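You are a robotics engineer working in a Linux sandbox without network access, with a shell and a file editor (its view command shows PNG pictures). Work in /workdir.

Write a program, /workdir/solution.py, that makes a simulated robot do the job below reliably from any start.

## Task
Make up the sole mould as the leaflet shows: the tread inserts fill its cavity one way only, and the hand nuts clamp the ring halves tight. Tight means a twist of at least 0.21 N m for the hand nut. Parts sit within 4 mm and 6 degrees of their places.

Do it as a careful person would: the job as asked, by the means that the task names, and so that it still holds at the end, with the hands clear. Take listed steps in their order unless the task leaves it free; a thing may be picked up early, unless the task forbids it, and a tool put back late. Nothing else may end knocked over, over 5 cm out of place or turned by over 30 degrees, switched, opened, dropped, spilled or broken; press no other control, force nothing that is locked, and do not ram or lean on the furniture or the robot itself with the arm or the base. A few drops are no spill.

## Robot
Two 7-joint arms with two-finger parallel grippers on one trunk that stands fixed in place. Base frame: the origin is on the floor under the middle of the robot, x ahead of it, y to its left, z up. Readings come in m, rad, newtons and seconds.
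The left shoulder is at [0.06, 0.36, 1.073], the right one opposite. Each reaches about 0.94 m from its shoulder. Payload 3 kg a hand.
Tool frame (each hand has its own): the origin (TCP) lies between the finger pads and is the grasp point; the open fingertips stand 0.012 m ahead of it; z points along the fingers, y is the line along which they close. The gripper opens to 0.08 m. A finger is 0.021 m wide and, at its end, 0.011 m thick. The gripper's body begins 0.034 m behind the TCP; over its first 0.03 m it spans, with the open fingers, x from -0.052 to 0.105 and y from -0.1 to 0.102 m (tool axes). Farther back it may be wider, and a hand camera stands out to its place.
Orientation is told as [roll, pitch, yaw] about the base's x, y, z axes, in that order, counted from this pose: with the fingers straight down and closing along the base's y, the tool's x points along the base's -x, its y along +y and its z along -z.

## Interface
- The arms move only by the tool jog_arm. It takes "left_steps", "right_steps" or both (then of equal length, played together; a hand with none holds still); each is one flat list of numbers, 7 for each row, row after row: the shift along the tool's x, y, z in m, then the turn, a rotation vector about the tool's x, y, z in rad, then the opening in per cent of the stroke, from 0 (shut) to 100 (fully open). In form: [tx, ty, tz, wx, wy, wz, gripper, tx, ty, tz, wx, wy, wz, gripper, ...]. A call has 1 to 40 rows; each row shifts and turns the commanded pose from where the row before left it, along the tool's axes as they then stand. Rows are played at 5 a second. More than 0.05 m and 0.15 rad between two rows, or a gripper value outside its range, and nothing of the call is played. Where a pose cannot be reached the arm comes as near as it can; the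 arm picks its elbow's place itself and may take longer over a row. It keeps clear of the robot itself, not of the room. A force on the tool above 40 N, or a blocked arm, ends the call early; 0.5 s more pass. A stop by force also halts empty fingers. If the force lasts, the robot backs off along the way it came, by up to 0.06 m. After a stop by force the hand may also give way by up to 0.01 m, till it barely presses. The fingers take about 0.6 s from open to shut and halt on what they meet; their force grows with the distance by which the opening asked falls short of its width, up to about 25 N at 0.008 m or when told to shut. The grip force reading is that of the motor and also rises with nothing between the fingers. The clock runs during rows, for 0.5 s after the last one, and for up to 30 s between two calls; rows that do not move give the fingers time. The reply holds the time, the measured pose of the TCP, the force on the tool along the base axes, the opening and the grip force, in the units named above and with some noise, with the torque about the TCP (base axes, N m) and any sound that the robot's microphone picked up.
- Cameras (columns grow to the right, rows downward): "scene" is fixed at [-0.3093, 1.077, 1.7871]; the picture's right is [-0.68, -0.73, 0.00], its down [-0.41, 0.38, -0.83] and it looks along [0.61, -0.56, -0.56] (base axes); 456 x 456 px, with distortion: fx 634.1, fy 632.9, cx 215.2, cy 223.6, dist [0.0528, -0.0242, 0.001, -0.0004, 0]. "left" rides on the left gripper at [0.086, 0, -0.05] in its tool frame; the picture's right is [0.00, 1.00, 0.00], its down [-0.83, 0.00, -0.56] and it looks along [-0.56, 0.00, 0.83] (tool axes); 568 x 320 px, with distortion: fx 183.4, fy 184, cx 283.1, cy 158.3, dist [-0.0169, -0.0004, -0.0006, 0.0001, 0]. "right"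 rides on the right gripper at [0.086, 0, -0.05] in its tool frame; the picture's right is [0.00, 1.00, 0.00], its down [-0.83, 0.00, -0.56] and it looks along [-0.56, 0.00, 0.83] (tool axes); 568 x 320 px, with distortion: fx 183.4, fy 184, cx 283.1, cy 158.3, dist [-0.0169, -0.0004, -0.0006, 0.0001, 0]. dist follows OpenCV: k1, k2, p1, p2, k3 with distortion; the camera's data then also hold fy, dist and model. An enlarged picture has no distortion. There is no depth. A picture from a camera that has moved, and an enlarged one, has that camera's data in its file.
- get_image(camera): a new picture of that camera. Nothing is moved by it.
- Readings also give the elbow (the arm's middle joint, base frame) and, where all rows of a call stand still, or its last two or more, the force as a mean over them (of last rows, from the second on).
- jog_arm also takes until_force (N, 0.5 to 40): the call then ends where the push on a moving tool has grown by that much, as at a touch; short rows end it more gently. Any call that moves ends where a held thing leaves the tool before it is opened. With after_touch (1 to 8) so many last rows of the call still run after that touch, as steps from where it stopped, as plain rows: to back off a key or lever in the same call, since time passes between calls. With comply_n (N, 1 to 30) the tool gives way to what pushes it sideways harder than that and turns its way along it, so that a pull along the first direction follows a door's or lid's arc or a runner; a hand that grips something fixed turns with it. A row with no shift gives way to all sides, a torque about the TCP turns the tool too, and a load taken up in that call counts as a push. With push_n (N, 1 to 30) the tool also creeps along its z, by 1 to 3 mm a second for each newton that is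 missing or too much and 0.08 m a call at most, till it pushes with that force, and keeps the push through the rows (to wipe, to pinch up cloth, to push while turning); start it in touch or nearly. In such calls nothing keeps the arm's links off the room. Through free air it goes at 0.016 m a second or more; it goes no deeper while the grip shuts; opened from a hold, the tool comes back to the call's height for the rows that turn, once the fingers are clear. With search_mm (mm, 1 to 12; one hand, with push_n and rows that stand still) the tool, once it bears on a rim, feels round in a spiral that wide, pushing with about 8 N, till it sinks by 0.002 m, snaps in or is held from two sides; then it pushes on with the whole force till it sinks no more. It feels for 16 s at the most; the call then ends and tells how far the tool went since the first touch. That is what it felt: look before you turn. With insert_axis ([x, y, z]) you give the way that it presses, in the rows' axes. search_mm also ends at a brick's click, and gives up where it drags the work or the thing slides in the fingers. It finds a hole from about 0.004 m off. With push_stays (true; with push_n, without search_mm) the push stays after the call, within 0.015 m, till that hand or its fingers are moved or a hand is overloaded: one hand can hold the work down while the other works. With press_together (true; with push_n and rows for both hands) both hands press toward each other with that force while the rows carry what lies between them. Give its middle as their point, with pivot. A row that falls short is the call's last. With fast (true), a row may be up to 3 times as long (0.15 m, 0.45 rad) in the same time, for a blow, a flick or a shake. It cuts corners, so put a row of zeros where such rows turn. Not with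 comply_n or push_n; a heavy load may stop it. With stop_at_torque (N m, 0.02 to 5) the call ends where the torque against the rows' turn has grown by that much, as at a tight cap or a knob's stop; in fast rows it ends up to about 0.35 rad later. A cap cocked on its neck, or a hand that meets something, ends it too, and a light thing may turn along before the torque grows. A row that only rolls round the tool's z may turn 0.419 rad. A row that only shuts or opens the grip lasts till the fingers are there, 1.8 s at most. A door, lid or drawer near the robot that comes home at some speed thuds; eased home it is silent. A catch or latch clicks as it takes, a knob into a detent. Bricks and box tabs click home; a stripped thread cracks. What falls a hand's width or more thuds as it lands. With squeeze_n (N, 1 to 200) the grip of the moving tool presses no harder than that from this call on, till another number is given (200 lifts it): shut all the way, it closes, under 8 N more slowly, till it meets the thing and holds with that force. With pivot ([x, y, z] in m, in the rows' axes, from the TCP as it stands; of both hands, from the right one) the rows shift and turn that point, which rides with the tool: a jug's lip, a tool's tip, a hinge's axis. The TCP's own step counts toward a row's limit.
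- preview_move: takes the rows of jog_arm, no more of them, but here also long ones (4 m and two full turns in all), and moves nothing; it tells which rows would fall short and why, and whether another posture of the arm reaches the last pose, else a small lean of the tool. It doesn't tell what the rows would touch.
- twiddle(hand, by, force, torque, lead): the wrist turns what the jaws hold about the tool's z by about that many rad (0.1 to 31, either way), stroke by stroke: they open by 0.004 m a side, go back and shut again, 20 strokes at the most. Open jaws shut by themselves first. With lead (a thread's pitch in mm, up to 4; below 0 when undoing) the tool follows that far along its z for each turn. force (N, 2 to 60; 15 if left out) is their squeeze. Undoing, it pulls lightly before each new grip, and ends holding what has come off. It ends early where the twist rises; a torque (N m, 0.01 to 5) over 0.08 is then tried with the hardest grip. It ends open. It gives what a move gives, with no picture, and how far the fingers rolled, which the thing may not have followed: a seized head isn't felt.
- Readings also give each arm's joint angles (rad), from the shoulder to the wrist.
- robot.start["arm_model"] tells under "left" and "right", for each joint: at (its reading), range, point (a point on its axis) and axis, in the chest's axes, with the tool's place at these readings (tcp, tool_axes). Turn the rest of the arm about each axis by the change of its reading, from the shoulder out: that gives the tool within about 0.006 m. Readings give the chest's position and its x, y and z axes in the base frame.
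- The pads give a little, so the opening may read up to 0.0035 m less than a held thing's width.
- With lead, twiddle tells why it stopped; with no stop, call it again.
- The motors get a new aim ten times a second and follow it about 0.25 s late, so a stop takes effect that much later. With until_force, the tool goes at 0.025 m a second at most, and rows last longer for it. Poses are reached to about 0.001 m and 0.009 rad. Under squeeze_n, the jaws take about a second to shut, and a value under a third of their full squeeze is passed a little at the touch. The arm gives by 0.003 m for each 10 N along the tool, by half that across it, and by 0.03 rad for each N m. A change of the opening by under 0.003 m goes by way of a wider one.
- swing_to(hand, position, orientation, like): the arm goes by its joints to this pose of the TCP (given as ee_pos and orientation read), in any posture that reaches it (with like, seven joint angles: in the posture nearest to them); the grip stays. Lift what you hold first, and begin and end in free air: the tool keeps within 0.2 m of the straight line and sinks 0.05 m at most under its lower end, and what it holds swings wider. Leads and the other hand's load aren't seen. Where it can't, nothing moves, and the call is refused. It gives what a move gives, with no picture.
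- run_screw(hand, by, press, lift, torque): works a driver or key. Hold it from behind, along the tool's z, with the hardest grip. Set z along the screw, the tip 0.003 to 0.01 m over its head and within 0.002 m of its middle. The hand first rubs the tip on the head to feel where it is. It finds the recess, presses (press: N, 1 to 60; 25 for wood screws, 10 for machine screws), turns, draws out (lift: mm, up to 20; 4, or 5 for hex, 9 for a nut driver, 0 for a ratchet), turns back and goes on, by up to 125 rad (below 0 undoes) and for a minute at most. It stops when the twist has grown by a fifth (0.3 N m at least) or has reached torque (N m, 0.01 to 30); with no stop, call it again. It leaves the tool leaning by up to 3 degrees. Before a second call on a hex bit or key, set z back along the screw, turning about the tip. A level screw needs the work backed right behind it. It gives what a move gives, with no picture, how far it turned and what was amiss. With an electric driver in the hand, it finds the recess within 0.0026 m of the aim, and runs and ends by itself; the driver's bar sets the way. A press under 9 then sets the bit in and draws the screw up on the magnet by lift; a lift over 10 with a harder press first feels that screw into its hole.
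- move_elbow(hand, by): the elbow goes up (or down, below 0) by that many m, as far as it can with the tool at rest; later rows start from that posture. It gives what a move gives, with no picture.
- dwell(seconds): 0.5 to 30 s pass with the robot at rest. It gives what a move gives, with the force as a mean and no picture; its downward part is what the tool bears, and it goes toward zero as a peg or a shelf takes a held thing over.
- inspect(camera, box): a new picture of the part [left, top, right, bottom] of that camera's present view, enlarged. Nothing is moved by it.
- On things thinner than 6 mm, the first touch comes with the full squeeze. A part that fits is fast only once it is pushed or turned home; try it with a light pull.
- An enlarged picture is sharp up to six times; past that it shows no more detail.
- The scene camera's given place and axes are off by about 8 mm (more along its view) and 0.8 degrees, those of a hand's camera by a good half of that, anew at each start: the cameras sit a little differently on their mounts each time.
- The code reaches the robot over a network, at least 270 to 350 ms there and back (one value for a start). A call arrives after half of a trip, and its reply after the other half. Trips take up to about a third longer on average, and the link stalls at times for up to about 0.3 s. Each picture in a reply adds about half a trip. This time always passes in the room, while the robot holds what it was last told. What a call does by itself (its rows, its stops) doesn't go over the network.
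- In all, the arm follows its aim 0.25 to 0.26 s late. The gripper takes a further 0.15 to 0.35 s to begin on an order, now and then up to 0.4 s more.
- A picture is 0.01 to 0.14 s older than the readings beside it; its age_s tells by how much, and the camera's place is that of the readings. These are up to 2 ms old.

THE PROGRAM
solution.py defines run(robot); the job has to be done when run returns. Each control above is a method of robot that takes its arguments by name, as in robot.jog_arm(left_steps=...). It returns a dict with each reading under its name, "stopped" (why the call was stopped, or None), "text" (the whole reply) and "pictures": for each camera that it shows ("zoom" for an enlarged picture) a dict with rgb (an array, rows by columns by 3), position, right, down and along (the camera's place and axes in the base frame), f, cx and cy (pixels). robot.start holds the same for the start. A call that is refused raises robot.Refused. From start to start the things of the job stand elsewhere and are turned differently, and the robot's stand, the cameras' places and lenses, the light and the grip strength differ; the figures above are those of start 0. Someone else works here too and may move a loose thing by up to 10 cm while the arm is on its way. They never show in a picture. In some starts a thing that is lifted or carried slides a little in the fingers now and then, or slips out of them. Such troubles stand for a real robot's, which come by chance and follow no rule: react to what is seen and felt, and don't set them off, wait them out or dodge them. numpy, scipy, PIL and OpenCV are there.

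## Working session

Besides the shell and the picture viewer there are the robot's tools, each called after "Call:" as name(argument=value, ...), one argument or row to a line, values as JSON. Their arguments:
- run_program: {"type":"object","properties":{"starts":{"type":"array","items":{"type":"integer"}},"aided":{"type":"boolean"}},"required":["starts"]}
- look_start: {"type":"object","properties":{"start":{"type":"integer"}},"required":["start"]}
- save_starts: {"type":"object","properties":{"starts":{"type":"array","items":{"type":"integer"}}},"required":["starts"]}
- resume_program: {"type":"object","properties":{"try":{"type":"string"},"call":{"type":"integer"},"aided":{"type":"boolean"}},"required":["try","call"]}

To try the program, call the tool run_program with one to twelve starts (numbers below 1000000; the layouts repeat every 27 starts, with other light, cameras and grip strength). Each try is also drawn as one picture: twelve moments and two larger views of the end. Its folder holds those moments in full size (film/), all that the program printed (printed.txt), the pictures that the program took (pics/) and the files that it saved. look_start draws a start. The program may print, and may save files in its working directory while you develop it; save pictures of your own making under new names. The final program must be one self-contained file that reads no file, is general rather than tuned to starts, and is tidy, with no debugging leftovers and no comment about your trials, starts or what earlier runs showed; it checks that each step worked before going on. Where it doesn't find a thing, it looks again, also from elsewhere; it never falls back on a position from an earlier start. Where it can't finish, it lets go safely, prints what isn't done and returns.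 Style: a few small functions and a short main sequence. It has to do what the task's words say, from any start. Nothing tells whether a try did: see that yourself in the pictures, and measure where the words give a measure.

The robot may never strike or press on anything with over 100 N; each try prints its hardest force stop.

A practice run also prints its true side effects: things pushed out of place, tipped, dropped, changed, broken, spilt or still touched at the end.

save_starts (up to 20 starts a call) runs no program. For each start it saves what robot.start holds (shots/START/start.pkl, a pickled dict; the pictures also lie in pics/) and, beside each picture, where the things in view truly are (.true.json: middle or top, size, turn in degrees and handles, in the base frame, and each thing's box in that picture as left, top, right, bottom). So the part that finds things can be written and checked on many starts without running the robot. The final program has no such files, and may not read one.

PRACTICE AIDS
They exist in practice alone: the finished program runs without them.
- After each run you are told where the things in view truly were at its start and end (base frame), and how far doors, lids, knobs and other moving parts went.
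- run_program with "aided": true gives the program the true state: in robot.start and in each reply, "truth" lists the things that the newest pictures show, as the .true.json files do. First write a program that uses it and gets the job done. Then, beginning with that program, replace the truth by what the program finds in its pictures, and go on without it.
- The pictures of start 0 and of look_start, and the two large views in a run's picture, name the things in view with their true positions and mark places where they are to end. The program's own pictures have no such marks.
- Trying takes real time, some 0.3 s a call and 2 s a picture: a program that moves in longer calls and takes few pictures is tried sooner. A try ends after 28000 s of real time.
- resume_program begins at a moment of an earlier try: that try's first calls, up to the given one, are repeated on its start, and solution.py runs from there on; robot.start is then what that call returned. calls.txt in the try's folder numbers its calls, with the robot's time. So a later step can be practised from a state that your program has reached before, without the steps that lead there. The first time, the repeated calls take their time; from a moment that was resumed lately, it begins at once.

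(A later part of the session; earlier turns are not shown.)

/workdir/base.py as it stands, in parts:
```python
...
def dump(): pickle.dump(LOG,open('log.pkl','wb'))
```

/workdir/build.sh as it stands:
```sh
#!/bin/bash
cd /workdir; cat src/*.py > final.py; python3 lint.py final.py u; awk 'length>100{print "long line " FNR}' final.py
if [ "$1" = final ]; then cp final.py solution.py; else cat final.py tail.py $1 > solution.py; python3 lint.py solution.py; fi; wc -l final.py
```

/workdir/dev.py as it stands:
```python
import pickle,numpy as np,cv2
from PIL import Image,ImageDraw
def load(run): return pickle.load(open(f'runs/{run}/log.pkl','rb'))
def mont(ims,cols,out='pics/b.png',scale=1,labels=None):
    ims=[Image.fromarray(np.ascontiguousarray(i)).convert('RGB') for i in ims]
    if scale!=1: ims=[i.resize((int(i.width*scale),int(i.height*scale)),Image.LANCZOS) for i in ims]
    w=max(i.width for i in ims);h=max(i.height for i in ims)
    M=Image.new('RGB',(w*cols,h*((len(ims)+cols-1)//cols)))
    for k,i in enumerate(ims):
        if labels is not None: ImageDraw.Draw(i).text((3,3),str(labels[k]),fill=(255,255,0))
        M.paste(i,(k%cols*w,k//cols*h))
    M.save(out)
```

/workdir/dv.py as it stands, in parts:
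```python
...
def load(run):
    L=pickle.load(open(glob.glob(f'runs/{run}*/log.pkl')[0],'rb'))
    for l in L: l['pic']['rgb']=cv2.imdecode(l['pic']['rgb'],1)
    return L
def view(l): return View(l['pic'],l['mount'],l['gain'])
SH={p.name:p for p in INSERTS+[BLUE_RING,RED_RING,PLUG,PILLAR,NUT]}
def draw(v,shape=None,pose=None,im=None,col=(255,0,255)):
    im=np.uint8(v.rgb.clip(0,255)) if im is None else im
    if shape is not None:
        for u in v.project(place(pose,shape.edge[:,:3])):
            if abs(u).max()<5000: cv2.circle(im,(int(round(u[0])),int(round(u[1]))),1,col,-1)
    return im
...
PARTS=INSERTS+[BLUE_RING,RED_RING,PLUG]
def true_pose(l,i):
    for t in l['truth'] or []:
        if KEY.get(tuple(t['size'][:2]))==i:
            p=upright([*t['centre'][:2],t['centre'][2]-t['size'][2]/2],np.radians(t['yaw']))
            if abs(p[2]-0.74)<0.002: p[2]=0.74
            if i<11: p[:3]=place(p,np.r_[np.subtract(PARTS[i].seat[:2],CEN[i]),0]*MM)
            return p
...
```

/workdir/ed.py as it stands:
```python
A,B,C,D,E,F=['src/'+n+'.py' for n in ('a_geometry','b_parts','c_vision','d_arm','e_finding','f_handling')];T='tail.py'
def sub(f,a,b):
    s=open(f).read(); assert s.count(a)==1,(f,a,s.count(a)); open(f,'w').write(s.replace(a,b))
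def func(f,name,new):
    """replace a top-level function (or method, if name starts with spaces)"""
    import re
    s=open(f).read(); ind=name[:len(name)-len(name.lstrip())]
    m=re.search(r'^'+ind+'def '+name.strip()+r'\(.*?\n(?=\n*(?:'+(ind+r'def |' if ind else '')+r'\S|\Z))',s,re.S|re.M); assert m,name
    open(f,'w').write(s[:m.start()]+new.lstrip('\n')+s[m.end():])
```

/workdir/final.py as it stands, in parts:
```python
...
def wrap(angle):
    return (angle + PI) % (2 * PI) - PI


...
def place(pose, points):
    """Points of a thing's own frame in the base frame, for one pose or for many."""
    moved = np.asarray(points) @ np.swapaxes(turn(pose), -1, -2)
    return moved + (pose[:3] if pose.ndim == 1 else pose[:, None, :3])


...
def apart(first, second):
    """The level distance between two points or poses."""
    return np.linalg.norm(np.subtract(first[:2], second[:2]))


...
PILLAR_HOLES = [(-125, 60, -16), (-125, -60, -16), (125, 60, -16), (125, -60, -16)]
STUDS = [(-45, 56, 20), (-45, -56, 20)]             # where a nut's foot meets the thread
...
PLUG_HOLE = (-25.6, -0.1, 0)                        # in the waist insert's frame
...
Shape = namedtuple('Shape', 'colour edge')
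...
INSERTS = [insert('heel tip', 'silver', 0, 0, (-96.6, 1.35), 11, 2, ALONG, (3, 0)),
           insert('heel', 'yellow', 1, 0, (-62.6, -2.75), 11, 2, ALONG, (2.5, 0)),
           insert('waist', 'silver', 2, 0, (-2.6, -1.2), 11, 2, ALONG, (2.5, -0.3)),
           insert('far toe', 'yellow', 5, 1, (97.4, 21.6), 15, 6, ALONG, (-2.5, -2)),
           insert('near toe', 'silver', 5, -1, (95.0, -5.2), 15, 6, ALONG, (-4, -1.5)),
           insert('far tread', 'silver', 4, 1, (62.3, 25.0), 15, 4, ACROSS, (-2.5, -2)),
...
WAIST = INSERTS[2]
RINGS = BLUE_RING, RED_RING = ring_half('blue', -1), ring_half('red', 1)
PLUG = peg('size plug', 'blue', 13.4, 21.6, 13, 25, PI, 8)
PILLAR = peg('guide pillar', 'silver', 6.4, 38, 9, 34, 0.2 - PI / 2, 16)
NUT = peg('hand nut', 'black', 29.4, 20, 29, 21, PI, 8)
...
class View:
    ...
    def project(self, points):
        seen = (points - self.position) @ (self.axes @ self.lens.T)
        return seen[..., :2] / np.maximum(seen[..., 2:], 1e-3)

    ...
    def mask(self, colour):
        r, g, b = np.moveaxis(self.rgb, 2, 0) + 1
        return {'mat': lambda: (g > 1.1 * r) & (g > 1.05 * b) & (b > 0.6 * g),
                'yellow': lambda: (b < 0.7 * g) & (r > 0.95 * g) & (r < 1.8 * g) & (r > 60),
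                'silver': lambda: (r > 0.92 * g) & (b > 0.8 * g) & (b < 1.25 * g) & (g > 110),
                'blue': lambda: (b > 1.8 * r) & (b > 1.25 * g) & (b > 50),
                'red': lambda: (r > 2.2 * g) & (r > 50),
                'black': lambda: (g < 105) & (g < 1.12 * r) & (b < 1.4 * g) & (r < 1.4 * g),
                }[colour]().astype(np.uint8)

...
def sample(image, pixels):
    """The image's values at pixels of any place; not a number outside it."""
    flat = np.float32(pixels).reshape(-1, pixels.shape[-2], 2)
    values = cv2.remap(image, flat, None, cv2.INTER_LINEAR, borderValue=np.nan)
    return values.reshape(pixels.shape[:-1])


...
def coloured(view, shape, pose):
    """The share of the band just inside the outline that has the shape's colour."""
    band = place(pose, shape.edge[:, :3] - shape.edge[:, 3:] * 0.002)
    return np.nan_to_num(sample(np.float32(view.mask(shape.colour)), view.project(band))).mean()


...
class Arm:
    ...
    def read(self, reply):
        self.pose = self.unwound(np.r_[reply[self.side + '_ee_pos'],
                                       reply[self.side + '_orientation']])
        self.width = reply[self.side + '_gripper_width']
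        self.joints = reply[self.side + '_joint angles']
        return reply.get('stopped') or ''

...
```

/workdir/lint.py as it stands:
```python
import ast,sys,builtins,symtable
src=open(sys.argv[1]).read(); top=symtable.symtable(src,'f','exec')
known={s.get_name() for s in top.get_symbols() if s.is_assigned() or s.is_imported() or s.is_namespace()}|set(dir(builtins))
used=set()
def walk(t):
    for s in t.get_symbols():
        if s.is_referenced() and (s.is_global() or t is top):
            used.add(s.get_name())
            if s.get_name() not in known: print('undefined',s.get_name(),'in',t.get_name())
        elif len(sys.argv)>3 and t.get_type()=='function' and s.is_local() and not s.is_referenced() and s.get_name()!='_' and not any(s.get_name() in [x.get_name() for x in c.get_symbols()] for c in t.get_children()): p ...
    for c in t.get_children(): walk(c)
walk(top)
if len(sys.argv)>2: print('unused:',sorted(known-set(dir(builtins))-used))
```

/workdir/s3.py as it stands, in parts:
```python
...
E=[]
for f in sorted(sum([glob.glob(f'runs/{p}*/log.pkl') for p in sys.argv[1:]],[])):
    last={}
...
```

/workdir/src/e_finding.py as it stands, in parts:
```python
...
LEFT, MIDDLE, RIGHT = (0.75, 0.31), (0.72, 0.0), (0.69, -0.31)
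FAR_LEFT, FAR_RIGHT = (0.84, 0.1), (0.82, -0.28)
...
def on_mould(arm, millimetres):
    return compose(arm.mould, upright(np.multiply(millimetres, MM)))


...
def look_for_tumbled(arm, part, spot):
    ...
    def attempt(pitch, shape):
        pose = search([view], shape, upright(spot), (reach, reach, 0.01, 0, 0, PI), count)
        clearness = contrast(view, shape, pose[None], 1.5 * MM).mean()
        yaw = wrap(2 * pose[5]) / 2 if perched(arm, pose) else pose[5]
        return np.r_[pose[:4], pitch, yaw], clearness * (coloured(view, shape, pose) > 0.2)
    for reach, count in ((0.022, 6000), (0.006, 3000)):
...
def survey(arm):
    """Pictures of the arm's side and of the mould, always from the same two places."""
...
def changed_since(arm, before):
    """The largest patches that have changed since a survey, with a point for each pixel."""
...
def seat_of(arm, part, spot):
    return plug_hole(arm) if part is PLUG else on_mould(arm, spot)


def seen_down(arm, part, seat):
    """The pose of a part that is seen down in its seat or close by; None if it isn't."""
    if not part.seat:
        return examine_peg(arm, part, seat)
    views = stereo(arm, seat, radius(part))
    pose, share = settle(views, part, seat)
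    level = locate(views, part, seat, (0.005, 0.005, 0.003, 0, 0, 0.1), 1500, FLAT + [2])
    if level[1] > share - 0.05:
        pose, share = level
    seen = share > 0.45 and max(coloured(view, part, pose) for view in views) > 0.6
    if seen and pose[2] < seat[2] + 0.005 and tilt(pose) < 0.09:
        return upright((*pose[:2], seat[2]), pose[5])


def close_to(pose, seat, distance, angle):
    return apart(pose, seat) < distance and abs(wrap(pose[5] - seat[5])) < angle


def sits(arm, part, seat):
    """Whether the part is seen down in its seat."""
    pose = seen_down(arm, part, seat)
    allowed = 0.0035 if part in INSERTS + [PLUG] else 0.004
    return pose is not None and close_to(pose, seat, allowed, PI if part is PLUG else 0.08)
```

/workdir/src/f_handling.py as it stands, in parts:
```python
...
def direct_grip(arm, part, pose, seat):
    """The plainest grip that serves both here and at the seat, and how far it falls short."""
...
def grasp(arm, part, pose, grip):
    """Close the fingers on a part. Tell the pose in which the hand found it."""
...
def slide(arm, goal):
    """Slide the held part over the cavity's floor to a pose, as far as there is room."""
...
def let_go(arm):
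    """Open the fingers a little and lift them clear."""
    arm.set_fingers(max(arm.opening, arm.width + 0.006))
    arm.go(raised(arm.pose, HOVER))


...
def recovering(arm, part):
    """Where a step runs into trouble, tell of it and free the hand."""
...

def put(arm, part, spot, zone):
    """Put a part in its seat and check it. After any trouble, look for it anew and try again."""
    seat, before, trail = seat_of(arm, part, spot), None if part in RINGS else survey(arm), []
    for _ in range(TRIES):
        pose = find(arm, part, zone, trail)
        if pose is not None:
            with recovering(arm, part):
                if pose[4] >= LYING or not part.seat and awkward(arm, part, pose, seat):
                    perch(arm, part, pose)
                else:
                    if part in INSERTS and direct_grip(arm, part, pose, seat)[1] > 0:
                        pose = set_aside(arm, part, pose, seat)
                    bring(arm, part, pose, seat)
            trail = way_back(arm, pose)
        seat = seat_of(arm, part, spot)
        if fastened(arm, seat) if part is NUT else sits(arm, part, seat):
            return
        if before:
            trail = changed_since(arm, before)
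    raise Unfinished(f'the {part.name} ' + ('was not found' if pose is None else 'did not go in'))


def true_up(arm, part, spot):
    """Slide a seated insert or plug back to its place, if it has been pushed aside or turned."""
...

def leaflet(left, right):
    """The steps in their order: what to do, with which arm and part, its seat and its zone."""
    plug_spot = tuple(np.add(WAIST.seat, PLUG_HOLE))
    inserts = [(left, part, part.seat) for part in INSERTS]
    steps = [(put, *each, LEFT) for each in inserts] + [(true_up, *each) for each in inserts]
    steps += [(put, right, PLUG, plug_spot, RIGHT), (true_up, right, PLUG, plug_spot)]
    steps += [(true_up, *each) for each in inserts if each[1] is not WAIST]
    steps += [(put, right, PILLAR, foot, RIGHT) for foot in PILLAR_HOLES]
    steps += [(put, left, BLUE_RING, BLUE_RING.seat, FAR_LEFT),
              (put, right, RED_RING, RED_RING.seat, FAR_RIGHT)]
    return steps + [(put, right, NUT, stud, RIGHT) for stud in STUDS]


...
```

```bash
cd /workdir; cat > tt.sh <<'EOF'
for d in runs/$1_*; do echo "=== $d"; grep -E "FORCED|scoop|TROUBLE|SKIPPED|DONE| find:|changed_since|Error" $d/trace.txt | sed -E 's/ +/ /g; s/insert//g; s/^ ?([0-9]+) [0-9]+/\1/' | grep -v "find:.*740.0 | 0.0 0.0" | grep -v "(forced)" | cut -c1-130 | head -${2:-50}; done
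EOF
bash tt.sh 038
```

```text
=== runs/038_start0
113 put:heel tip  DONE
159 put:heel  DONE
204 put:waist  DONE
228 FORCED DROP far toe  [740. 166. 835.]
242 changed_since [(2718, 756.0, 190.0), (1492, 751.0, 193.0)]
278 find:far toe  (738.2 182.2 728.2 | 0.0 90.0 -134.9) [([0.735, 0.182, 0.756], -153.0, 117)]
283 scoop TROUBLE the fingers did not close on it (737.3 179.9 787.4 | -0.3 34.3 -135.6) w 0.0
297 changed_since [(3341, 750.0, 192.0), (1252, 749.0, 208.0)]
333 find:far toe  (737.6 204.4 729.1 | 0.0 90.0 -103.9) [([0.735, 0.201, 0.756], -120.0, 117)]
340 scoop (737.6 204.4 754.0 | 0.0 -11.5 76.1) -> z 753.6 w 32.5/44.9
361 changed_since [(2317, 645.0, 123.0), (971, 646.0, 129.0), (2264, 761.0, 188.0), (766, 761.0, 206.0)]
367 find:far toe  (645.1 128.2 769.2 | -0.3 -1.1 -173.3) [([0.64, 0.125, 0.781], -174.0, 0)]
418 changed_since [(2361, 713.0, -91.0), (2229, 761.0, 188.0), (779, 760.0, 208.0)]
424 find:far toe  (711.3 -96.1 758.2 | 0.7 -0.5 -89.6) [([0.713, -0.101, 0.77], -90.0, 0)]
460 changed_since [(2351, 714.0, -91.0), (2348, 761.0, 189.0), (771, 759.0, 207.0)]
466 find:far toe  (713.1 -96.4 756.0 | 2.4 1.0 -90.7) [([0.714, -0.101, 0.77], -91.0, 0)]
525 changed_since [(2311, 762.0, 189.0), (2280, 716.0, -91.0), (1673, 766.0, 606.0), (770, 759.0, 209.0)]
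537 find:far toe  (712.5 -97.9 759.1 | 1.9 0.5 -89.9) [([0.715, -0.102, 0.77], -90.0, 0)]
574 changed_since [(2323, 715.0, -91.0), (2222, 760.0, 188.0), (781, 760.0, 207.0)]
580 find:far toe  (711.9 -96.4 761.2 | -2.9 -5.0 -90.2) [([0.715, -0.101, 0.77], -90.0, 0)]
607 put:far toe  DONE
643 put:near toe  DONE
686 FORCED DROP far tread  [701.1 252. 835. ]
700 changed_since [(474, 661.0, 303.0), (243, 855.0, 341.0)]
734 find:far tread  (646.7 299.1 733.3 | 0.0 90.0 -150.5) [([0.65, 0.299, 0.752], -151.0, 144)]
741 scoop (646.7 299.1 754.0 | 0.0 -11.5 29.5) -> z 753.0 w 38.3/50.0
761 changed_since [(3359, 647.0, 123.0), (1438, 649.0, 130.0), (252, 852.0, 341.0)]
799 find:far tread  (645.0 129.2 756.7 | 0.0 90.0 -0.1) [([0.649, 0.129, 0.783], 1.0, 141)]
806 scoop (645.0 129.2 784.0 | 0.0 -11.5 179.9) -> z 785.3 w 39.0/50.0
825 changed_since [(3389, 642.0, 125.0), (1169, 642.0, 134.0), (216, 852.0, 342.0)]
831 find:far tread  (640.4 128.3 770.9 | 0.1 -1.7 -180.5) [([0.639, 0.13, 0.781], 180.0, 0)]
862 put:far tread  DONE
886 FORCED DROP near tread  [707.6 203.3 835. ]
900 changed_since [(2244, 671.0, 197.0), (902, 734.0, 413.0), (901, 670.0, 208.0)]
939 find:near tread  (668.6 206.6 736.7 | 0.0 90.0 -17.6) [([0.67, 0.205, 0.753], -11.0, 125)]
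945 scoop TROUBLE the fingers did not close on it (669.8 204.5 786.4 | -0.3 -11.5 -197.7) w 0.0
960 changed_since [(1668, 668.0, 207.0), (850, 734.0, 414.0), (825, 666.0, 231.0), (219, 496.0, 450.0)]
1005 find:near tread  (664.4 229.2 737.7 | 0.0 90.0 1.5) [([0.666, 0.228, 0.753], 8.0, 125)]
1012 scoop (664.4 229.2 754.0 | 0.0 -11.5 -178.5) -> z 754.5 w 39.3/49.1
1032 changed_since [(3037, 643.0, 125.0), (1020, 643.0, 133.0), (807, 734.0, 414.0), (116, 499.0, 442.0)]
1038 find:near tread  (642.3 128.1 769.7 | -0.5 -0.7 170.7) [([0.641, 0.129, 0.781], 171.0, 0)]
1069 put:near tread  DONE
1128 put:far ball  DONE
1167 bring:near ball  TROUBLE stopped in row 1 (left hand): the force on the tool passed its limit at 40 N (the readings are from 
1182 changed_since [(3076, 737.0, 4.0), (1353, 734.0, 15.0), (166, 855.0, 412.0), (103, 704.0, -99.0)]
1188 find:near ball  (735.4 3.2 769.0 | -0.8 -0.5 56.1) [([0.734, 0.004, 0.781], 56.0, 0)]
1222 put:near ball  DONE
=== runs/038_start1
115 put:heel tip  DONE
161 put:heel  DONE
198 put:waist  DONE
222 FORCED DROP far toe  [740. 192.2 835. ]
236 changed_since [(1284, 763.0, 248.0), (114, 472.0, 480.0)]
272 find:far toe  (771.8 252.2 731.8 | 0.0 90.0 163.6) [([0.771, 0.247, 0.754], -103.0, 90)]
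279 scoop (771.8 252.2 754.0 | 0.0 -11.5 -16.4) -> z 755.3 w 38.3/44.9
280 perch:far toe  TROUBLE it slipped out of the fingers (772.1 253.6 805.8 | 0.1 -12.0 -16.5) w 0.2
294 changed_since [(1491, 766.0, 252.0), (176, 705.0, -114.0), (125, 692.0, -161.0)]
336 find:far toe  (777.8 258.0 735.7 | 0.0 90.0 166.9) [([0.777, 0.254, 0.754], -100.0, 90)]
343 scoop (777.8 258.0 754.0 | -0.0 -11.5 -13.1) -> z 755.6 w 39.1/44.9
364 changed_since [(2445, 644.0, 123.0), (870, 643.0, 131.0), (757, 750.0, 246.0), (279, 507.0, 177.0)]
370 find:far toe  (643.7 124.5 768.5 | 0.3 1.1 83.9) [([0.642, 0.13, 0.781], 84.0, 0)]
405 put:far toe  DONE
429 FORCED DROP near toe  [660. 83. 835.]
443 changed_since [(2508, 648.0, 76.0), (983, 648.0, 86.0), (569, 621.0, 322.0)]
449 find:near toe  (643.7 79.8 769.2 | 0.4 -0.7 70.9) [([0.651, 0.083, 0.781], 72.0, 0)]
491 changed_since [(2579, 682.0, -87.0), (548, 619.0, 323.0), (92, 536.0, 140.0), (64, 476.0, 169.0)]
497 find:near toe  (681.7 -92.1 755.1 | -1.2 1.3 -90.2) [([0.679, -0.096, 0.77], -91.0, 0)]
506 grasp:near toe  TROUBLE the fingers came down on something (684.1 -94.5 794.9 | -0.3 1.8 -60.2) w 29.4
514 put:near toe  DONE
555 put:far tread  DONE
579 FORCED DROP near tread  [713.2 222.9 835. ]
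593 changed_since [(1233, 680.0, 202.0), (947, 679.0, 235.0), (935, 738.0, 414.0)]
629 find:near tread  (676.8 226.8 728.0 | 0.0 90.0 -150.1) [([0.682, 0.231, 0.753], -58.0, 139)]
635 scoop TROUBLE the fingers did not close on it (675.7 227.8 776.3 | -0.1 -11.4 29.9) w 0.2
650 changed_since [(1268, 690.0, 202.0), (1232, 689.0, 231.0), (949, 738.0, 415.0), (101, 477.0, 143.0)]
691 find:near tread  (690.3 230.1 738.6 | 0.0 180.0 138.3) [([0.691, 0.23, 0.75], -42.0, 180)]
698 scoop (690.3 230.1 754.0 | 0.0 -11.5 -41.7) -> z 753.9 w 39.7/49.1
717 changed_since [(2800, 642.0, 128.0), (1033, 642.0, 128.0), (940, 738.0, 414.0)]
753 find:near tread  (646.0 126.5 774.4 | 0.0 90.0 -0.3) [([0.647, 0.129, 0.786], 90.0, 90)]
759 scoop (646.0 126.5 784.0 | 0.0 -11.5 179.7) -> z 784.9 w 39.4/49.1
780 changed_since [(3202, 645.0, 128.0), (1112, 644.0, 136.0), (925, 738.0, 415.0), (71, 768.0, -33.0)]
786 find:near tread  (644.5 129.3 770.7 | -1.8 0.8 -5.8) [([0.645, 0.13, 0.781], -5.0, 0)]
822 put:near tread  DONE
846 FORCED DROP far ball  [660. 250.9 835. ]
860 changed_since [(1973, 684.0, 197.0), (1714, 670.0, 232.0), (213, 646.0, 217.0), (79, 669.0, -69.0)]
895 put:far ball  DONE
951 put:near ball  DONE
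=== runs/038_start4
117 put:heel tip  DONE
158 put:heel  DONE
199 put:waist  DONE
243 changed_since [(2306, 712.0, -93.0), (683, 755.0, 260.0)]
249 find:far toe  (709.8 -97.3 758.1 | -0.2 -3.2 -90.7) [([0.714, -0.101, 0.77], -91.0, 0)]
252 grasp:far toe  TROUBLE it is no longer where it was seen (708.0 -94.0 832.4 | -3.0 0.3 -1.0) w 29.0
266 changed_since [(1956, 704.0, -47.0), (706, 753.0, 260.0), (480, 703.0, -14.0), (118, 565.0, 152.0)]
272 find:far toe  (703.0 -48.9 759.5 | -0.4 -2.4 -91.0) [([0.706, -0.052, 0.77], -91.0, 0)]
313 changed_since [(2112, 711.0, -93.0), (696, 753.0, 260.0), (109, 566.0, 152.0), (106, 563.0, -117.0)]
319 find:far toe  (711.2 -97.3 757.6 | 3.2 -0.0 -89.6) [([0.713, -0.102, 0.77], -90.0, 0)]
359 changed_since [(2325, 711.0, -93.0), (705, 755.0, 260.0), (116, 565.0, 150.0), (92, 563.0, -119.0)]
365 find:far toe  (709.2 -95.5 755.3 | 1.0 2.9 -90.9) [([0.713, -0.101, 0.77], -91.0, 0)]
374 grasp:far toe  TROUBLE the fingers came down on something (710.8 -99.1 783.7 | -0.3 2.8 -121.2) w 28.9
389 changed_since [(2262, 711.0, -91.0), (705, 754.0, 260.0)]
395 find:far toe  (709.8 -97.2 760.2 | 1.5 -1.9 -90.6) [([0.713, -0.101, 0.77], -91.0, 0)]
428 changed_since [(2281, 711.0, -92.0), (696, 755.0, 261.0)]
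434 find:far toe  (710.8 -97.1 758.8 | 3.0 1.9 -91.0) [([0.714, -0.102, 0.77], -90.0, 0)]
471 changed_since [(2384, 711.0, -95.0), (698, 753.0, 260.0), (146, 638.0, -229.0), (130, 563.0, -122.0)]
477 find:far toe  (710.2 -97.1 759.7 | 1.2 -1.4 -89.5) [([0.713, -0.102, 0.77], -90.0, 0)]
514 changed_since [(2377, 711.0, -95.0), (685, 755.0, 260.0), (72, 656.0, -228.0)]
514 SKIPPED the far toe  did not go in
538 FORCED DROP near toe  [660. 197.4 835. ]
552 changed_since [(1018, 655.0, 191.0), (551, 658.0, 210.0), (486, 646.0, 304.0), (163, 524.0, 165.0)]
598 find:near toe  (643.1 206.7 736.0 | 0.0 90.0 -178.7) [([0.65, 0.199, 0.757], 154.0, 119)]
604 scoop TROUBLE the fingers did not close on it (641.9 205.2 781.4 | -1.1 -12.1 0.5) w 18.2
619 changed_since [(1235, 658.0, 191.0), (490, 647.0, 304.0), (373, 659.0, 208.0)]
659 find:near toe  (646.3 197.0 727.9 | 0.0 90.0 -152.1) [([0.655, 0.191, 0.757], 179.0, 119)]
664 scoop TROUBLE the fingers did not close on it (648.1 199.4 785.7 | -0.2 34.3 27.4) w 0.1
678 changed_since [(2283, 673.0, 190.0), (728, 672.0, 207.0), (493, 648.0, 303.0), (75, 566.0, -126.0)]
711 put:near toe  DONE
735 FORCED DROP far tread  [740. 150.2 835. ]
749 changed_since [(2678, 688.0, 191.0), (1133, 686.0, 202.0), (893, 795.0, 320.0), (114, 562.0, 462.0)]
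795 find:far tread  (686.1 198.0 732.4 | 0.0 180.0 71.8) [([0.687, 0.197, 0.75], -108.0, 180)]
802 scoop (686.1 198.0 754.0 | 0.0 -11.5 71.8) -> z 755.2 w 38.8/50.0
821 changed_since [(2662, 643.0, 129.0), (1001, 639.0, 125.0), (912, 795.0, 321.0), (114, 487.0, 496.0)]
864 find:far tread  (647.2 128.0 775.8 | 0.0 90.0 -1.9) [([0.647, 0.129, 0.79], 90.0, 90)]
871 scoop (647.2 128.0 784.0 | 0.0 -11.5 178.1) -> z 785.2 w 38.3/50.0
892 changed_since [(3308, 633.0, 131.0), (1137, 631.0, 140.0), (885, 796.0, 322.0), (137, 565.0, -124.0)]
898 find:far tread  (627.5 133.5 770.2 | 0.8 0.3 138.6) [([0.63, 0.135, 0.781], 139.0, 0)]
937 put:far tread  DONE
984 put:near tread  DONE
1008 FORCED DROP far ball  [660. 142. 835.]
1022 changed_since [(2534, 637.0, 109.0), (950, 637.0, 114.0), (1990, 614.0, 189.0), (673, 613.0, 199.0)]
1061 find:far ball  (647.2 108.3 783.5 | 0.0 90.0 3.5) [([0.64, 0.111, 0.782], 0.0, 123)]
1068 scoop (647.2 108.3 784.0 | 0.0 -11.5 -176.5) -> z 784.1 w 40.1/48.3
1087 changed_since [(2907, 640.0, 126.0), (1013, 637.0, 133.0), (1936, 614.0, 189.0), (666, 613.0, 200.0)]
1093 find:far ball  (637.0 128.8 769.4 | -1.3 -1.7 178.6) [([0.639, 0.128, 0.781], 179.0, 0)]
1128 put:far ball  DONE
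1170 FORCED DROP near ball  [699. 259.3 835. ]
1184 changed_since [(988, 740.0, 237.0), (313, 736.0, 198.0), (197, 638.0, -227.0), (141, 850.0, 376.0)]
```

```bash
cd /workdir; grep -E "seen_down:far toe|slide|lower|feel|press" runs/038_start4/trace.txt | sed -E 's/ +/ /g; s/insert//g' | awk '$1>199 && $1<515' | grep -E "seen_down|slide" | cut -c1-150; echo; sed -E 's/ +/ /g; s/insert//g' runs/038_start0/trace.txt | awk '$1>1128 && $1<1185' | cut -c1-200; python3 - <<'EOF'
exec(open('dv.py').read().split("if __name__")[0])
L=load('038_start4'); S=[l for l in L if 'seen_down:far toe' in l['tag']][:6]
ims=[]
for l in S:
    v=view(l); im=draw(v)
    for k,(n,p0,p,q) in enumerate(l.get('fits',[])): draw(v,SH[n],p,im,[(255,0,255),(0,0,255)][k%2]); print(l['n'],(p-p0)[:3]*1e3,np.degrees((p-p0)[3:]),'%.2f'%q,'%.2f'%coloured(v,SH[n],p))
    ims.append(im)
mont(ims,3,scale=0.8,labels=[str(l['n']) for l in S])
EOF
```

```text
 228 427 slide [-0.2 1.3 0. ]
 237 442 seen_down:far toe  None [([0.714, -0.101, 0.77], -91.0, 0)]
 260 513 seen_down:far toe  None [([0.706, -0.052, 0.77], -91.0, 0)]
 298 608 slide [-0.6 0.2 0.1]
 307 623 seen_down:far toe  None [([0.713, -0.102, 0.77], -90.0, 0)]
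 345 718 slide [-1.2 0.4 -1.2]
 353 731 seen_down:far toe  None [([0.713, -0.101, 0.77], -91.0, 0)]
 383 813 seen_down:far toe  None [([0.713, -0.101, 0.77], -91.0, 0)]
 413 900 slide [-2.3 -0.1 1.8]
 422 916 seen_down:far toe  None [([0.714, -0.102, 0.77], -90.0, 0)]
 456 1008 slide [0.1 0.3 0.5]
 465 1024 seen_down:far toe  None [([0.713, -0.102, 0.77], -90.0, 0)]
 499 1114 slide [-0.1 0.4 0.9]
 508 1130 seen_down:far toe  None [([0.713, -0.102, 0.77], -90.0, 0)]

1138 2688 examine_plate:near ball  0.91 0.23 0.20 0.33 0.50
1138 2688 find:near ball  (883.0 419.6 740.0 | 0.0 0.0 -22.3) [([0.883, 0.42, 0.75], -22.0, 0)]
1141 2693 free_spot [700. 320. 740.]
1144 2698 locate near ball  (-0.0 -0.9 0.0 | 0.0 0.0 0.6) q 0.81
1148 2708 grasp:near ball  grip (-2.1 -1.2 23.4 | 0.0 11.5 -150.0) short 3.2 w 15.6 askew 0.00
1155 2722 set_aside:near ball  (700.0 320.0 740.0 | 0.0 0.0 345.0)
1159 2730 locate near ball  (2.0 0.6 0.0 | 0.0 0.0 -0.6) q 0.65
1163 2741 grasp:near ball  grip (0.1 0.0 23.0 | 0.0 0.0 0.0) short 3.5 w 15.7 askew 0.00
1167 2751 !! stopped in row 1 (left hand): the force on the tool passed its limit at 40 N (the readings are from after the stop); the commanded pose is now the measured one
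1167 2751 bring:near ball  TROUBLE stopped in row 1 (left hand): the force on the tool passed its limit at 40 N (the readings are from after the stop); the commanded pose is now the measured one (679.
1176 2762 seen_down:near ball  None [([0.734, 0.004, 0.781], 56.0, 0)]
1176 2762 sits:near ball  False [([0.734, 0.004, 0.781], 56.0, 0)]
1182 2774 changed_since [(3076, 737.0, 4.0), (1353, 734.0, 15.0), (166, 855.0, 412.0), (103, 704.0, -99.0)]
237 [-0.82  0.57  1.  ] [ 0.6  -0.05 -0.23] 0.92 0.55
237 [-0.93  0.61  1.07] [ 0.    0.   -0.22] 0.94 0.55
260 [0.56 2.3  2.09] [-14.9   16.24   3.9 ] 0.27 0.00
260 [ 1.21 -0.2  -4.17] [0.   0.   0.37] 0.24 0.00
307 [-0.37 -0.52  1.47] [0.59 0.33 0.53] 0.96 0.23
307 [-0.54 -0.6   1.53] [0.   0.   0.91] 0.94 0.22
```

View /workdir/pics/b.png

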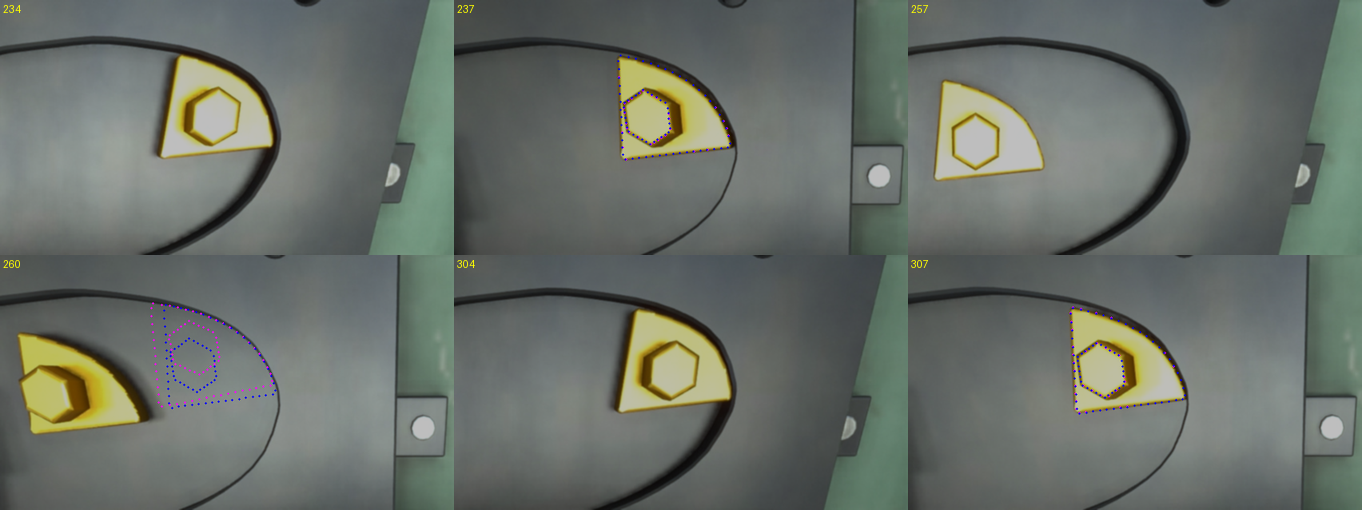

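```bash
cd /workdir; grep "^1167" runs/038_start0/trace.txt | cut -c180-300; python3 - <<'EOF'
import pickle,numpy as np
np.set_printoptions(precision=2,suppress=True,linewidth=200)
for j in pickle.load(open('runs/038_start0/joints.pkl','rb')):
    if 1136<=j[0]<=1171: print(j[0],np.array(j[1]),np.round(np.array(j[3])*1e3),np.array(j[5]),j[7])
EOF
cat > s5.py <<'EOF'
exec(open('dv.py').read().split("if __name__")[0])
import os
R=[]
for d in sorted(sum([glob.glob(f'runs/{p}*') for p in sys.argv[1:]],[])):
    L=load(os.path.basename(d)+'/../'+os.path.basename(d)) if 0 else pickle.load(open(d+'/log.pkl','rb'))
    for a,l in zip(L,L[1:]):
        if 'seen_down' in l['tag'] and len(l.get('fits',[]))==2 and 'insert' in l['tag']:
            for x in (a,l):
                if x['pic']['rgb'].ndim!=3: x['pic']['rgb']=cv2.imdecode(x['pic']['rgb'],1)
            n,p0,p,q=l['fits'][1]; part=SH[n]; i=[x.name for x in PARTS].index(n); t=true_pose(l,i)
            ok=t is not None and apart(t,p0)<0.005 and t[2]<0.763
            vs=[view(a),view(l)]; band=place(p,part.edge[:,:3]-part.edge[:,3:]*0.002)
            rgb=[np.nanmedian(np.stack([sample(v.rgb[...,k].copy(),v.project(band)) for k in range(3)],1),0) for v in vs]
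            R.append((ok,part.colour,max(q,l['fits'][0][3]),max(coloured(v,part,p) for v in vs),min(c[2]/c[1] for c in rgb),max(c[1] for c in rgb),d[5:],l['n'],n))
pickle.dump(R,open('/tmp/R.pkl','wb'))
for col in ('yellow','silver'):
    g=[r for r in R if r[0] and r[1]==col]; b=[r for r in R if not r[0] and r[1]==col]
    print(col,len(g),len(b))
    for r in sorted(g,key=lambda r:r[3])[:6]+sorted(g,key=lambda r:r[2])[:4]+sorted(b,key=lambda r:-r[2])[:7]: print('  ',r[0],'q %.2f col %.2f b/g %.2f g %.0f'%r[2:6],*r[6:])
EOF
python3 s5.py 036 037 038
```

```text
pose is now the measured one (679.2 72.0 836.4 | -0.3 75.7 -162.4) w 15.7
1136 [-0.71  0.22  0.8   2.14 -0.38  0.47 -2.79] [ 690.  310. 1022.] [0.1 0.4 0.4] 0.0799
1139 [-0.7   0.22  0.79  2.14 -0.39  0.48 -2.78] [ 690.  310. 1021.] [ 0.1 -0.2 -0.8] 0.0799
1140 [-0.7   0.22  0.79  2.14 -0.4   0.47 -2.77] [ 690.  308. 1020.] [ 0.4 -0.9  0.1] 0.0799
1142 [-0.32  1.18  0.49  0.92 -0.55  0.95 -2.88] [884. 419. 843.] [ 0.4  0.1 -0.9] 0.0301
1143 [-0.33  1.2   0.47  0.95 -0.56  0.89 -2.86] [879. 421. 817.] [-0.7 -0.3  0. ] 0.0301
1145 [-0.3   1.28  0.46  0.87 -0.56  0.88 -2.87] [880. 419. 784.] [-0.1  0.5  0.2] 0.0301
1146 [-0.29  1.33  0.45  0.83 -0.56  0.87 -2.88] [879. 418. 764.] [-0.2 -0.6 -0.6] 0.0301
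1147 [-0.29  1.33  0.45  0.83 -0.56  0.87 -2.87] [880. 419. 763.] [ 0.3 -0.3 -0.9] 0.0301
1148 [-0.29  1.33  0.45  0.83 -0.56  0.87 -2.87] [880. 419. 764.] [-0.2  0.2  0.2] 0.0156
1149 [-0.3   1.28  0.45  0.89 -0.56  0.87 -2.87] [880. 418. 786.] [-0.4  0.6  0. ] 0.0156
1150 [-0.33  1.16  0.47  0.96 -0.55  0.92 -2.86] [879. 419. 845.] [ 0.5  0.3 -1.4] 0.0156
1151 [-0.39  0.59  0.45  1.98 -0.64  0.5  -2.37] [698. 320. 843.] [-0.6 -0.5 -0.6] 0.0156
1152 [-0.31  0.73  0.35  1.93 -0.74  0.41 -2.28] [698. 318. 778.] [ 0.4 -0.5 -0.6] 0.0156
1153 [-0.3   0.76  0.34  1.92 -0.76  0.39 -2.26] [698. 319. 764.] [-0.8  0.3  0.1] 0.0156
1154 [-0.3   0.76  0.33  1.92 -0.76  0.39 -2.26] [698. 319. 764.] [-0.3 -0.7  0.7] 0.0218
1155 [-0.36  0.64  0.41  1.97 -0.69  0.46 -2.32] [699. 320. 820.] [0.  0.1 0.4] 0.0218
1156 [-0.39  0.6   0.45  1.98 -0.65  0.5  -2.35] [699. 318. 844.] [ 0.9 -0.9 -0.1] 0.03
1157 [-0.01  0.58  0.07  1.87 -0.06  0.7  -0.16] [698. 321. 845.] [-0.1 -1.5  0.4] 0.03
1158 [-0.    0.65  0.07  1.84 -0.07  0.66 -0.16] [701. 320. 813.] [-0.5  0.2  0. ] 0.03
1160 [-0.    0.7   0.07  1.83 -0.07  0.61 -0.17] [701. 321. 787.] [ 0.7  1.2 -0.5] 0.03
1161 [ 0.    0.76  0.06  1.81 -0.08  0.57 -0.16] [702. 319. 763.] [-0.7  0.   1. ] 0.03
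1162 [ 0.    0.75  0.06  1.81 -0.08  0.57 -0.16] [702. 320. 763.] [ 0.5 -0.4  0.9] 0.03
1163 [ 0.    0.76  0.06  1.81 -0.08  0.57 -0.16] [702. 320. 763.] [ 0.5 -0.1 -0.3] 0.0157
1164 [-0.    0.71  0.07  1.83 -0.07  0.6  -0.17] [701. 321. 782.] [ 0.5  0.4 -0.7] 0.0157
1165 [-0.01  0.58  0.08  1.85 -0.06  0.7  -0.17] [701. 320. 845.] [ 0.8 -0.2 -0.3] 0.0157
1166 [ 0.73  0.7  -0.13  1.91 -1.99  0.98 -0.46] [679.  72. 846.] [ 0.3  1.1 -0.8] 0.0157
1167 [ 0.73  0.73 -0.13  1.9  -1.99  0.98 -0.45] [679.  72. 836.] [ 0.8 -0.8  0. ] 0.0157
1168 [ 0.73  0.73 -0.13  1.89 -1.99  0.99 -0.45] [680.  72. 835.] [-0.8  0.  -0.3] 0.0157
1169 [ 0.73  0.73 -0.13  1.89 -1.99  0.98 -0.45] [680.  72. 835.] [-2.1 -1.1 -1.1] 0.0218
1170 [ 0.73  0.6  -0.13  1.95 -1.96  0.96 -0.52] [682.  72. 890.] [ 0.4 -0.5 -0.1] 0.0218
1171 [ 0.16  0.51  0.41  2.   -0.57  0.56 -2.16] [598.  22. 875.] [ 0.4 -0.6  0.8] 0.0798
yellow 99 93
   True q 0.94 col 0.19 b/g 0.62 g 251 038_start0 412 far toe insert
   True q 0.96 col 0.22 b/g 0.78 g 191 038_start4 307 far toe insert
   True q 0.93 col 0.23 b/g 0.61 g 239 038_start0 454 far toe insert
   True q 0.91 col 0.23 b/g 0.77 g 193 038_start4 383 far toe insert
   True q 0.91 col 0.24 b/g 0.78 g 191 038_start4 353 far toe insert
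   True q 0.92 col 0.26 b/g 0.60 g 266 038_start0 568 far toe insert
   True q 0.47 col 1.00 b/g 0.21 g 185 036_start8 511 far ball insert
   True q 0.57 col 0.99 b/g 0.21 g 193 036_start9 489 far ball insert
   True q 0.59 col 0.99 b/g 0.24 g 237 036_start31 138 heel insert
   True q 0.62 col 0.93 b/g 0.52 g 238 037_start0 410 far toe insert
   False q 0.37 col 0.00 b/g 0.96 g 106 036_start7 381 near tread insert
   False q 0.37 col 0.04 b/g 0.94 g 93 038_start1 711 near tread insert
   False q 0.36 col 0.00 b/g 0.99 g 90 037_start0 1101 far ball insert
   False q 0.31 col 0.00 b/g 0.97 g 87 038_start0 954 near tread insert
   False q 0.31 col 0.00 b/g 0.97 g 94 038_start0 894 near tread insert
   False q 0.30 col 0.00 b/g 0.98 g 100 038_start1 587 near tread insert
   False q 0.29 col 0.00 b/g 0.98 g 101 036_start12 493 far ball insert
silver 115 104
   True q 0.78 col 0.92 b/g 0.95 g 233 038_start1 198 waist insert
   True q 0.79 col 0.94 b/g 0.95 g 238 037_start1 201 waist insert
   True q 0.82 col 0.94 b/g 1.00 g 224 036_start7 228 waist insert
   True q 0.81 col 0.95 b/g 0.96 g 261 036_start29 457 waist insert
   True q 0.77 col 0.95 b/g 1.00 g 226 036_start7 559 waist insert
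   True q 0.67 col 0.95 b/g 0.98 g 242 037_start5 460 waist insert
   True q 0.56 col 1.00 b/g 0.97 g 248 036_start33 498 far tread insert
   True q 0.56 col 1.00 b/g 0.96 g 242 036_start29 439 near ball insert
   True q 0.62 col 1.00 b/g 0.96 g 248 036_start33 331 far tread insert
   True q 0.62 col 0.99 b/g 1.00 g 226 036_start7 577 far tread insert
   False q 0.46 col 0.98 b/g 0.99 g 133 037_start1 295 near toe insert
   False q 0.44 col 0.80 b/g 0.98 g 135 036_start7 288 near toe insert
   False q 0.41 col 0.17 b/g 0.87 g 91 038_start0 1176 near ball insert
   False q 0.39 col 0.86 b/g 0.97 g 141 037_start0 438 near toe insert
   False q 0.39 col 0.87 b/g 0.97 g 119 038_start4 546 near toe insert
   False q 0.38 col 0.50 b/g 0.95 g 108 037_start1 98 heel tip insert
   False q 0.38 col 0.50 b/g 0.98 g 109 036_start12 646 near toe insert
```

```bash
cd /workdir; cat > s5.py <<'EOF'
exec(open('dv.py').read().split("if __name__")[0])
import os
R=[]
for d in sorted(sum([glob.glob(f'runs/{p}*') for p in sys.argv[1:]],[])):
    L=pickle.load(open(d+'/log.pkl','rb'))
    for a,l in zip(L,L[1:]):
        if ('seen_down' in l['tag'] or 'sits' in l['tag']) and len(l.get('fits',[]))>=1 and 'insert' in l['tag'] and a['tag']==l['tag']:
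            for x in (a,l):
                if x['pic']['rgb'].ndim!=3: x['pic']['rgb']=cv2.imdecode(x['pic']['rgb'],1)
            n,p0,p,q=l['fits'][-1]; part=SH[n]; i=[x.name for x in PARTS].index(n); t=true_pose(l,i)
            ok=t is not None and apart(t,p0)<0.005 and t[2]<0.763
            if not ok and t is not None and apart(t,p0)<0.03: continue
            vs=[view(a),view(l)]; band=place(p,part.edge[:,:3]-part.edge[:,3:]*0.002)
            red=[np.nanmedian(sample(v.rgb[...,0].copy(),v.project(band))) for v in vs]
            lo=[[np.percentile(v.rgb[...,0],k) for v in vs] for k in (10,25,40)]
            R.append((ok,part.colour,max(f[3] for f in l['fits']),min(red),max(red),*[min(np.divide(red,x)) for x in lo],*[max(np.divide(red,x)) for x in lo],d[5:],l['n'],n))
pickle.dump(R,open('/tmp/R.pkl','wb'))
for k,name in enumerate(['q','minred','maxred','min/10','min/25','min/40','max/10','max/25','max/40']):
    g=np.sort([r[2+k] for r in R if r[0]]); b=np.sort([r[2+k] for r in R if not r[0]])[::-1]
    print(name,len(g),len(b),g[:6],b[:6])
EOF
python3 s5.py 034 035 036 037 038
```

```text
q 363 214 [0.47 0.56 0.56 0.57 0.59 0.61] [0.47 0.47 0.46 0.45 0.44 0.41]
minred 363 214 [179.34 179.48 179.48 179.57 180.47 180.54] [218.94 216.47 216.47 216.47 216.47 212.81]
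maxred 363 214 [179.53 179.54 179.64 179.65 180.61 180.62] [248.29 233.26 232.64 219.64 216.47 216.47]
min/10 363 214 [2.26 2.27 2.31 2.32 2.37 2.39] [4.43 4.24 4.19 4.16 4.14 4.13]
min/25 363 214 [1.91 1.94 1.96 2.01 2.07 2.07] [3.56 3.44 3.41 3.4  3.36 3.36]
min/40 363 214 [1.13 1.15 1.19 1.2  1.22 1.24] [3.23 3.14 3.09 3.03 3.01 3.01]
max/10 363 214 [2.3  2.32 2.48 2.57 2.57 2.62] [4.56 4.55 4.49 4.47 4.45 4.37]
max/25 363 214 [2.03 2.07 2.17 2.22 2.26 2.28] [3.77 3.74 3.69 3.59 3.56 3.49]
max/40 363 214 [1.17 1.26 1.38 1.43 1.43 1.45] [3.29 3.26 3.23 3.2  3.13 3.13]
```

```bash
cd /workdir; python3 - <<'EOF'
import pickle
R=pickle.load(open('/tmp/R.pkl','rb'))
b=[r for r in R if not r[0]]
for r in sorted(b,key=lambda r:-r[3])[:40:2]: print(r[1],'q %.2f red %.0f %.0f  /10 %.2f /25 %.2f'%r[2:7],*r[-3:])
print()
for r in sorted(b,key=lambda r:-r[2])[:8]: print(r[1],'q %.2f red %.0f %.0f  /10 %.2f /25 %.2f'%r[2:7],*r[-3:])
EOF
```

```text
yellow q 0.19 red 219 220  /10 4.01 /25 2.89 037_start2 1834 near tread insert
silver q 0.26 red 216 216  /10 3.70 /25 3.01 037_start2 1499 far tread insert
silver q 0.24 red 216 216  /10 4.14 /25 3.36 037_start2 1595 far tread insert
silver q 0.15 red 213 216  /10 4.19 /25 3.44 037_start2 1287 far tread insert
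silver q 0.23 red 207 216  /10 4.43 /25 3.56 037_start2 1641 far tread insert
silver q 0.20 red 154 167  /10 1.89 /25 1.63 037_start2 683 near toe insert
yellow q 0.27 red 134 136  /10 1.42 /25 1.27 037_start4 296 far toe insert
yellow q 0.27 red 130 133  /10 1.41 /25 1.27 037_start6 474 far toe insert
silver q 0.29 red 129 130  /10 1.40 /25 1.24 036_start12 366 near toe insert
silver q 0.36 red 128 132  /10 1.51 /25 1.23 037_start2 971 near toe insert
yellow q 0.27 red 127 133  /10 1.43 /25 1.27 037_start4 337 far toe insert
silver q 0.31 red 127 133  /10 1.41 /25 1.24 036_start12 87 heel tip insert
silver q 0.30 red 126 129  /10 1.45 /25 1.27 037_start6 747 near toe insert
yellow q 0.24 red 125 126  /10 1.57 /25 1.34 037_start2 597 far toe insert
yellow q 0.27 red 125 126  /10 1.49 /25 1.30 038_start1 358 far toe insert
yellow q 0.27 red 122 128  /10 1.57 /25 1.34 037_start2 630 far toe insert
yellow q 0.27 red 122 122  /10 1.46 /25 1.31 037_start6 246 far toe insert
yellow q 0.27 red 121 125  /10 1.48 /25 1.31 037_start6 403 far toe insert
yellow q 0.27 red 120 122  /10 1.43 /25 1.28 038_start4 260 far toe insert
silver q 0.30 red 120 123  /10 1.39 /25 1.17 037_start5 287 heel tip insert

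silver q 0.47 red 104 109  /10 1.49 /25 1.23 035_start9 368 near toe insert
silver q 0.47 red 112 120  /10 1.49 /25 1.23 035_start9 332 near toe insert
silver q 0.46 red 110 128  /10 1.42 /25 1.24 037_start1 295 near toe insert
silver q 0.45 red 106 111  /10 1.36 /25 1.19 035_start7 319 near toe insert
silver q 0.44 red 115 127  /10 1.39 /25 1.23 036_start7 288 near toe insert
silver q 0.41 red 85 86  /10 1.43 /25 1.19 038_start0 1176 near ball insert
silver q 0.39 red 103 132  /10 1.45 /25 1.21 037_start0 438 near toe insert
silver q 0.39 red 110 115  /10 1.40 /25 1.22 038_start4 546 near toe insert
```

```bash
cd /workdir; cat > /tmp/e.py <<'EOF'
from ed import *
sub(C, """                'blue': lambda:""", """                'bright': lambda: r > 1.7 * np.percentile(r, 25),
                'blue': lambda:""")
sub(E, """    seen = share > 0.45 and max(coloured(view, part, pose) for view in views) > 0.6
""", """    look = Shape('bright', part.edge) if part in INSERTS else part     # glare may bleach an insert
    seen = share > 0.42 and max(coloured(view, look, pose) for view in views) > 0.6
""")
sub(E, "clearness * (coloured(view, shape, pose) > 0.2)", "clearness * (coloured(view, shape, pose) > 0.12)")
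sub(F, '''def put(arm, part, spot, zone):
    """Put a part in its seat and check it. After any trouble, look for it anew and try again."""
    seat, before, trail = seat_of(arm, part, spot), None if part in RINGS else survey(arm), []
''', '''def put(arm, part, spot, zone, trail=()):
    """Put a part in its seat and check it. After any trouble, look for it anew and try again."""
    seat, before = seat_of(arm, part, spot), None if part in RINGS else survey(arm)
''')
func(F, 'true_up', '''def true_up(arm, part, spot, zone):
    """Slide a seated insert or plug back to its place, if it has been pushed aside or turned."""
    seat, before = on_mould(arm, spot), None
    for allowed in (0.0025, 0.003, 0.003, 0.0035, 0.0035):
        pose = seen_down(arm, part, seat)
        if pose is None:
            if not sits(arm, part, seat_of(arm, part, spot)):
                trail = changed_since(arm, before) if before else []
                put(arm, part, spot, zone, trail + [seat[None, :3]])
        elif close_to(pose, seat, allowed, 24 * allowed):
            return
        else:
            before, grip = survey(arm), direct_grip(arm, part, pose, seat)[0]
            if part is PLUG:
                grip[5] -= wrap(pose[5] - seat[5]) / 2
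            with recovering(arm, part):
                grasp(arm, part, pose, grip)
                slide(arm, seat)
                let_go(arm)
    print(f'The {part.name} may be a little off its place.')
''')
func(F, 'leaflet', '''def leaflet(left, right):
    """The steps in their order: what to do, with which arm and part, its seat and its zone."""
    inserts = [(left, part, part.seat, LEFT) for part in INSERTS]
    plug = right, PLUG, tuple(np.add(WAIST.seat, PLUG_HOLE)), RIGHT
    steps = [(action, *each) for action in (put, true_up) for each in inserts]
    steps += [(put, *plug), (true_up, *plug)]
    steps += [(true_up, *each) for each in inserts if each[1] is not WAIST]
    steps += [(put, right, PILLAR, foot, RIGHT) for foot in PILLAR_HOLES]
    steps += [(put, left, BLUE_RING, BLUE_RING.seat, FAR_LEFT),
              (put, right, RED_RING, RED_RING.seat, FAR_RIGHT)]
    return steps + [(put, right, NUT, stud, RIGHT) for stud in STUDS]
''')
EOF
python3 /tmp/e.py; ./build.sh
```

```text
unused: ['run']
1321 final.py
```

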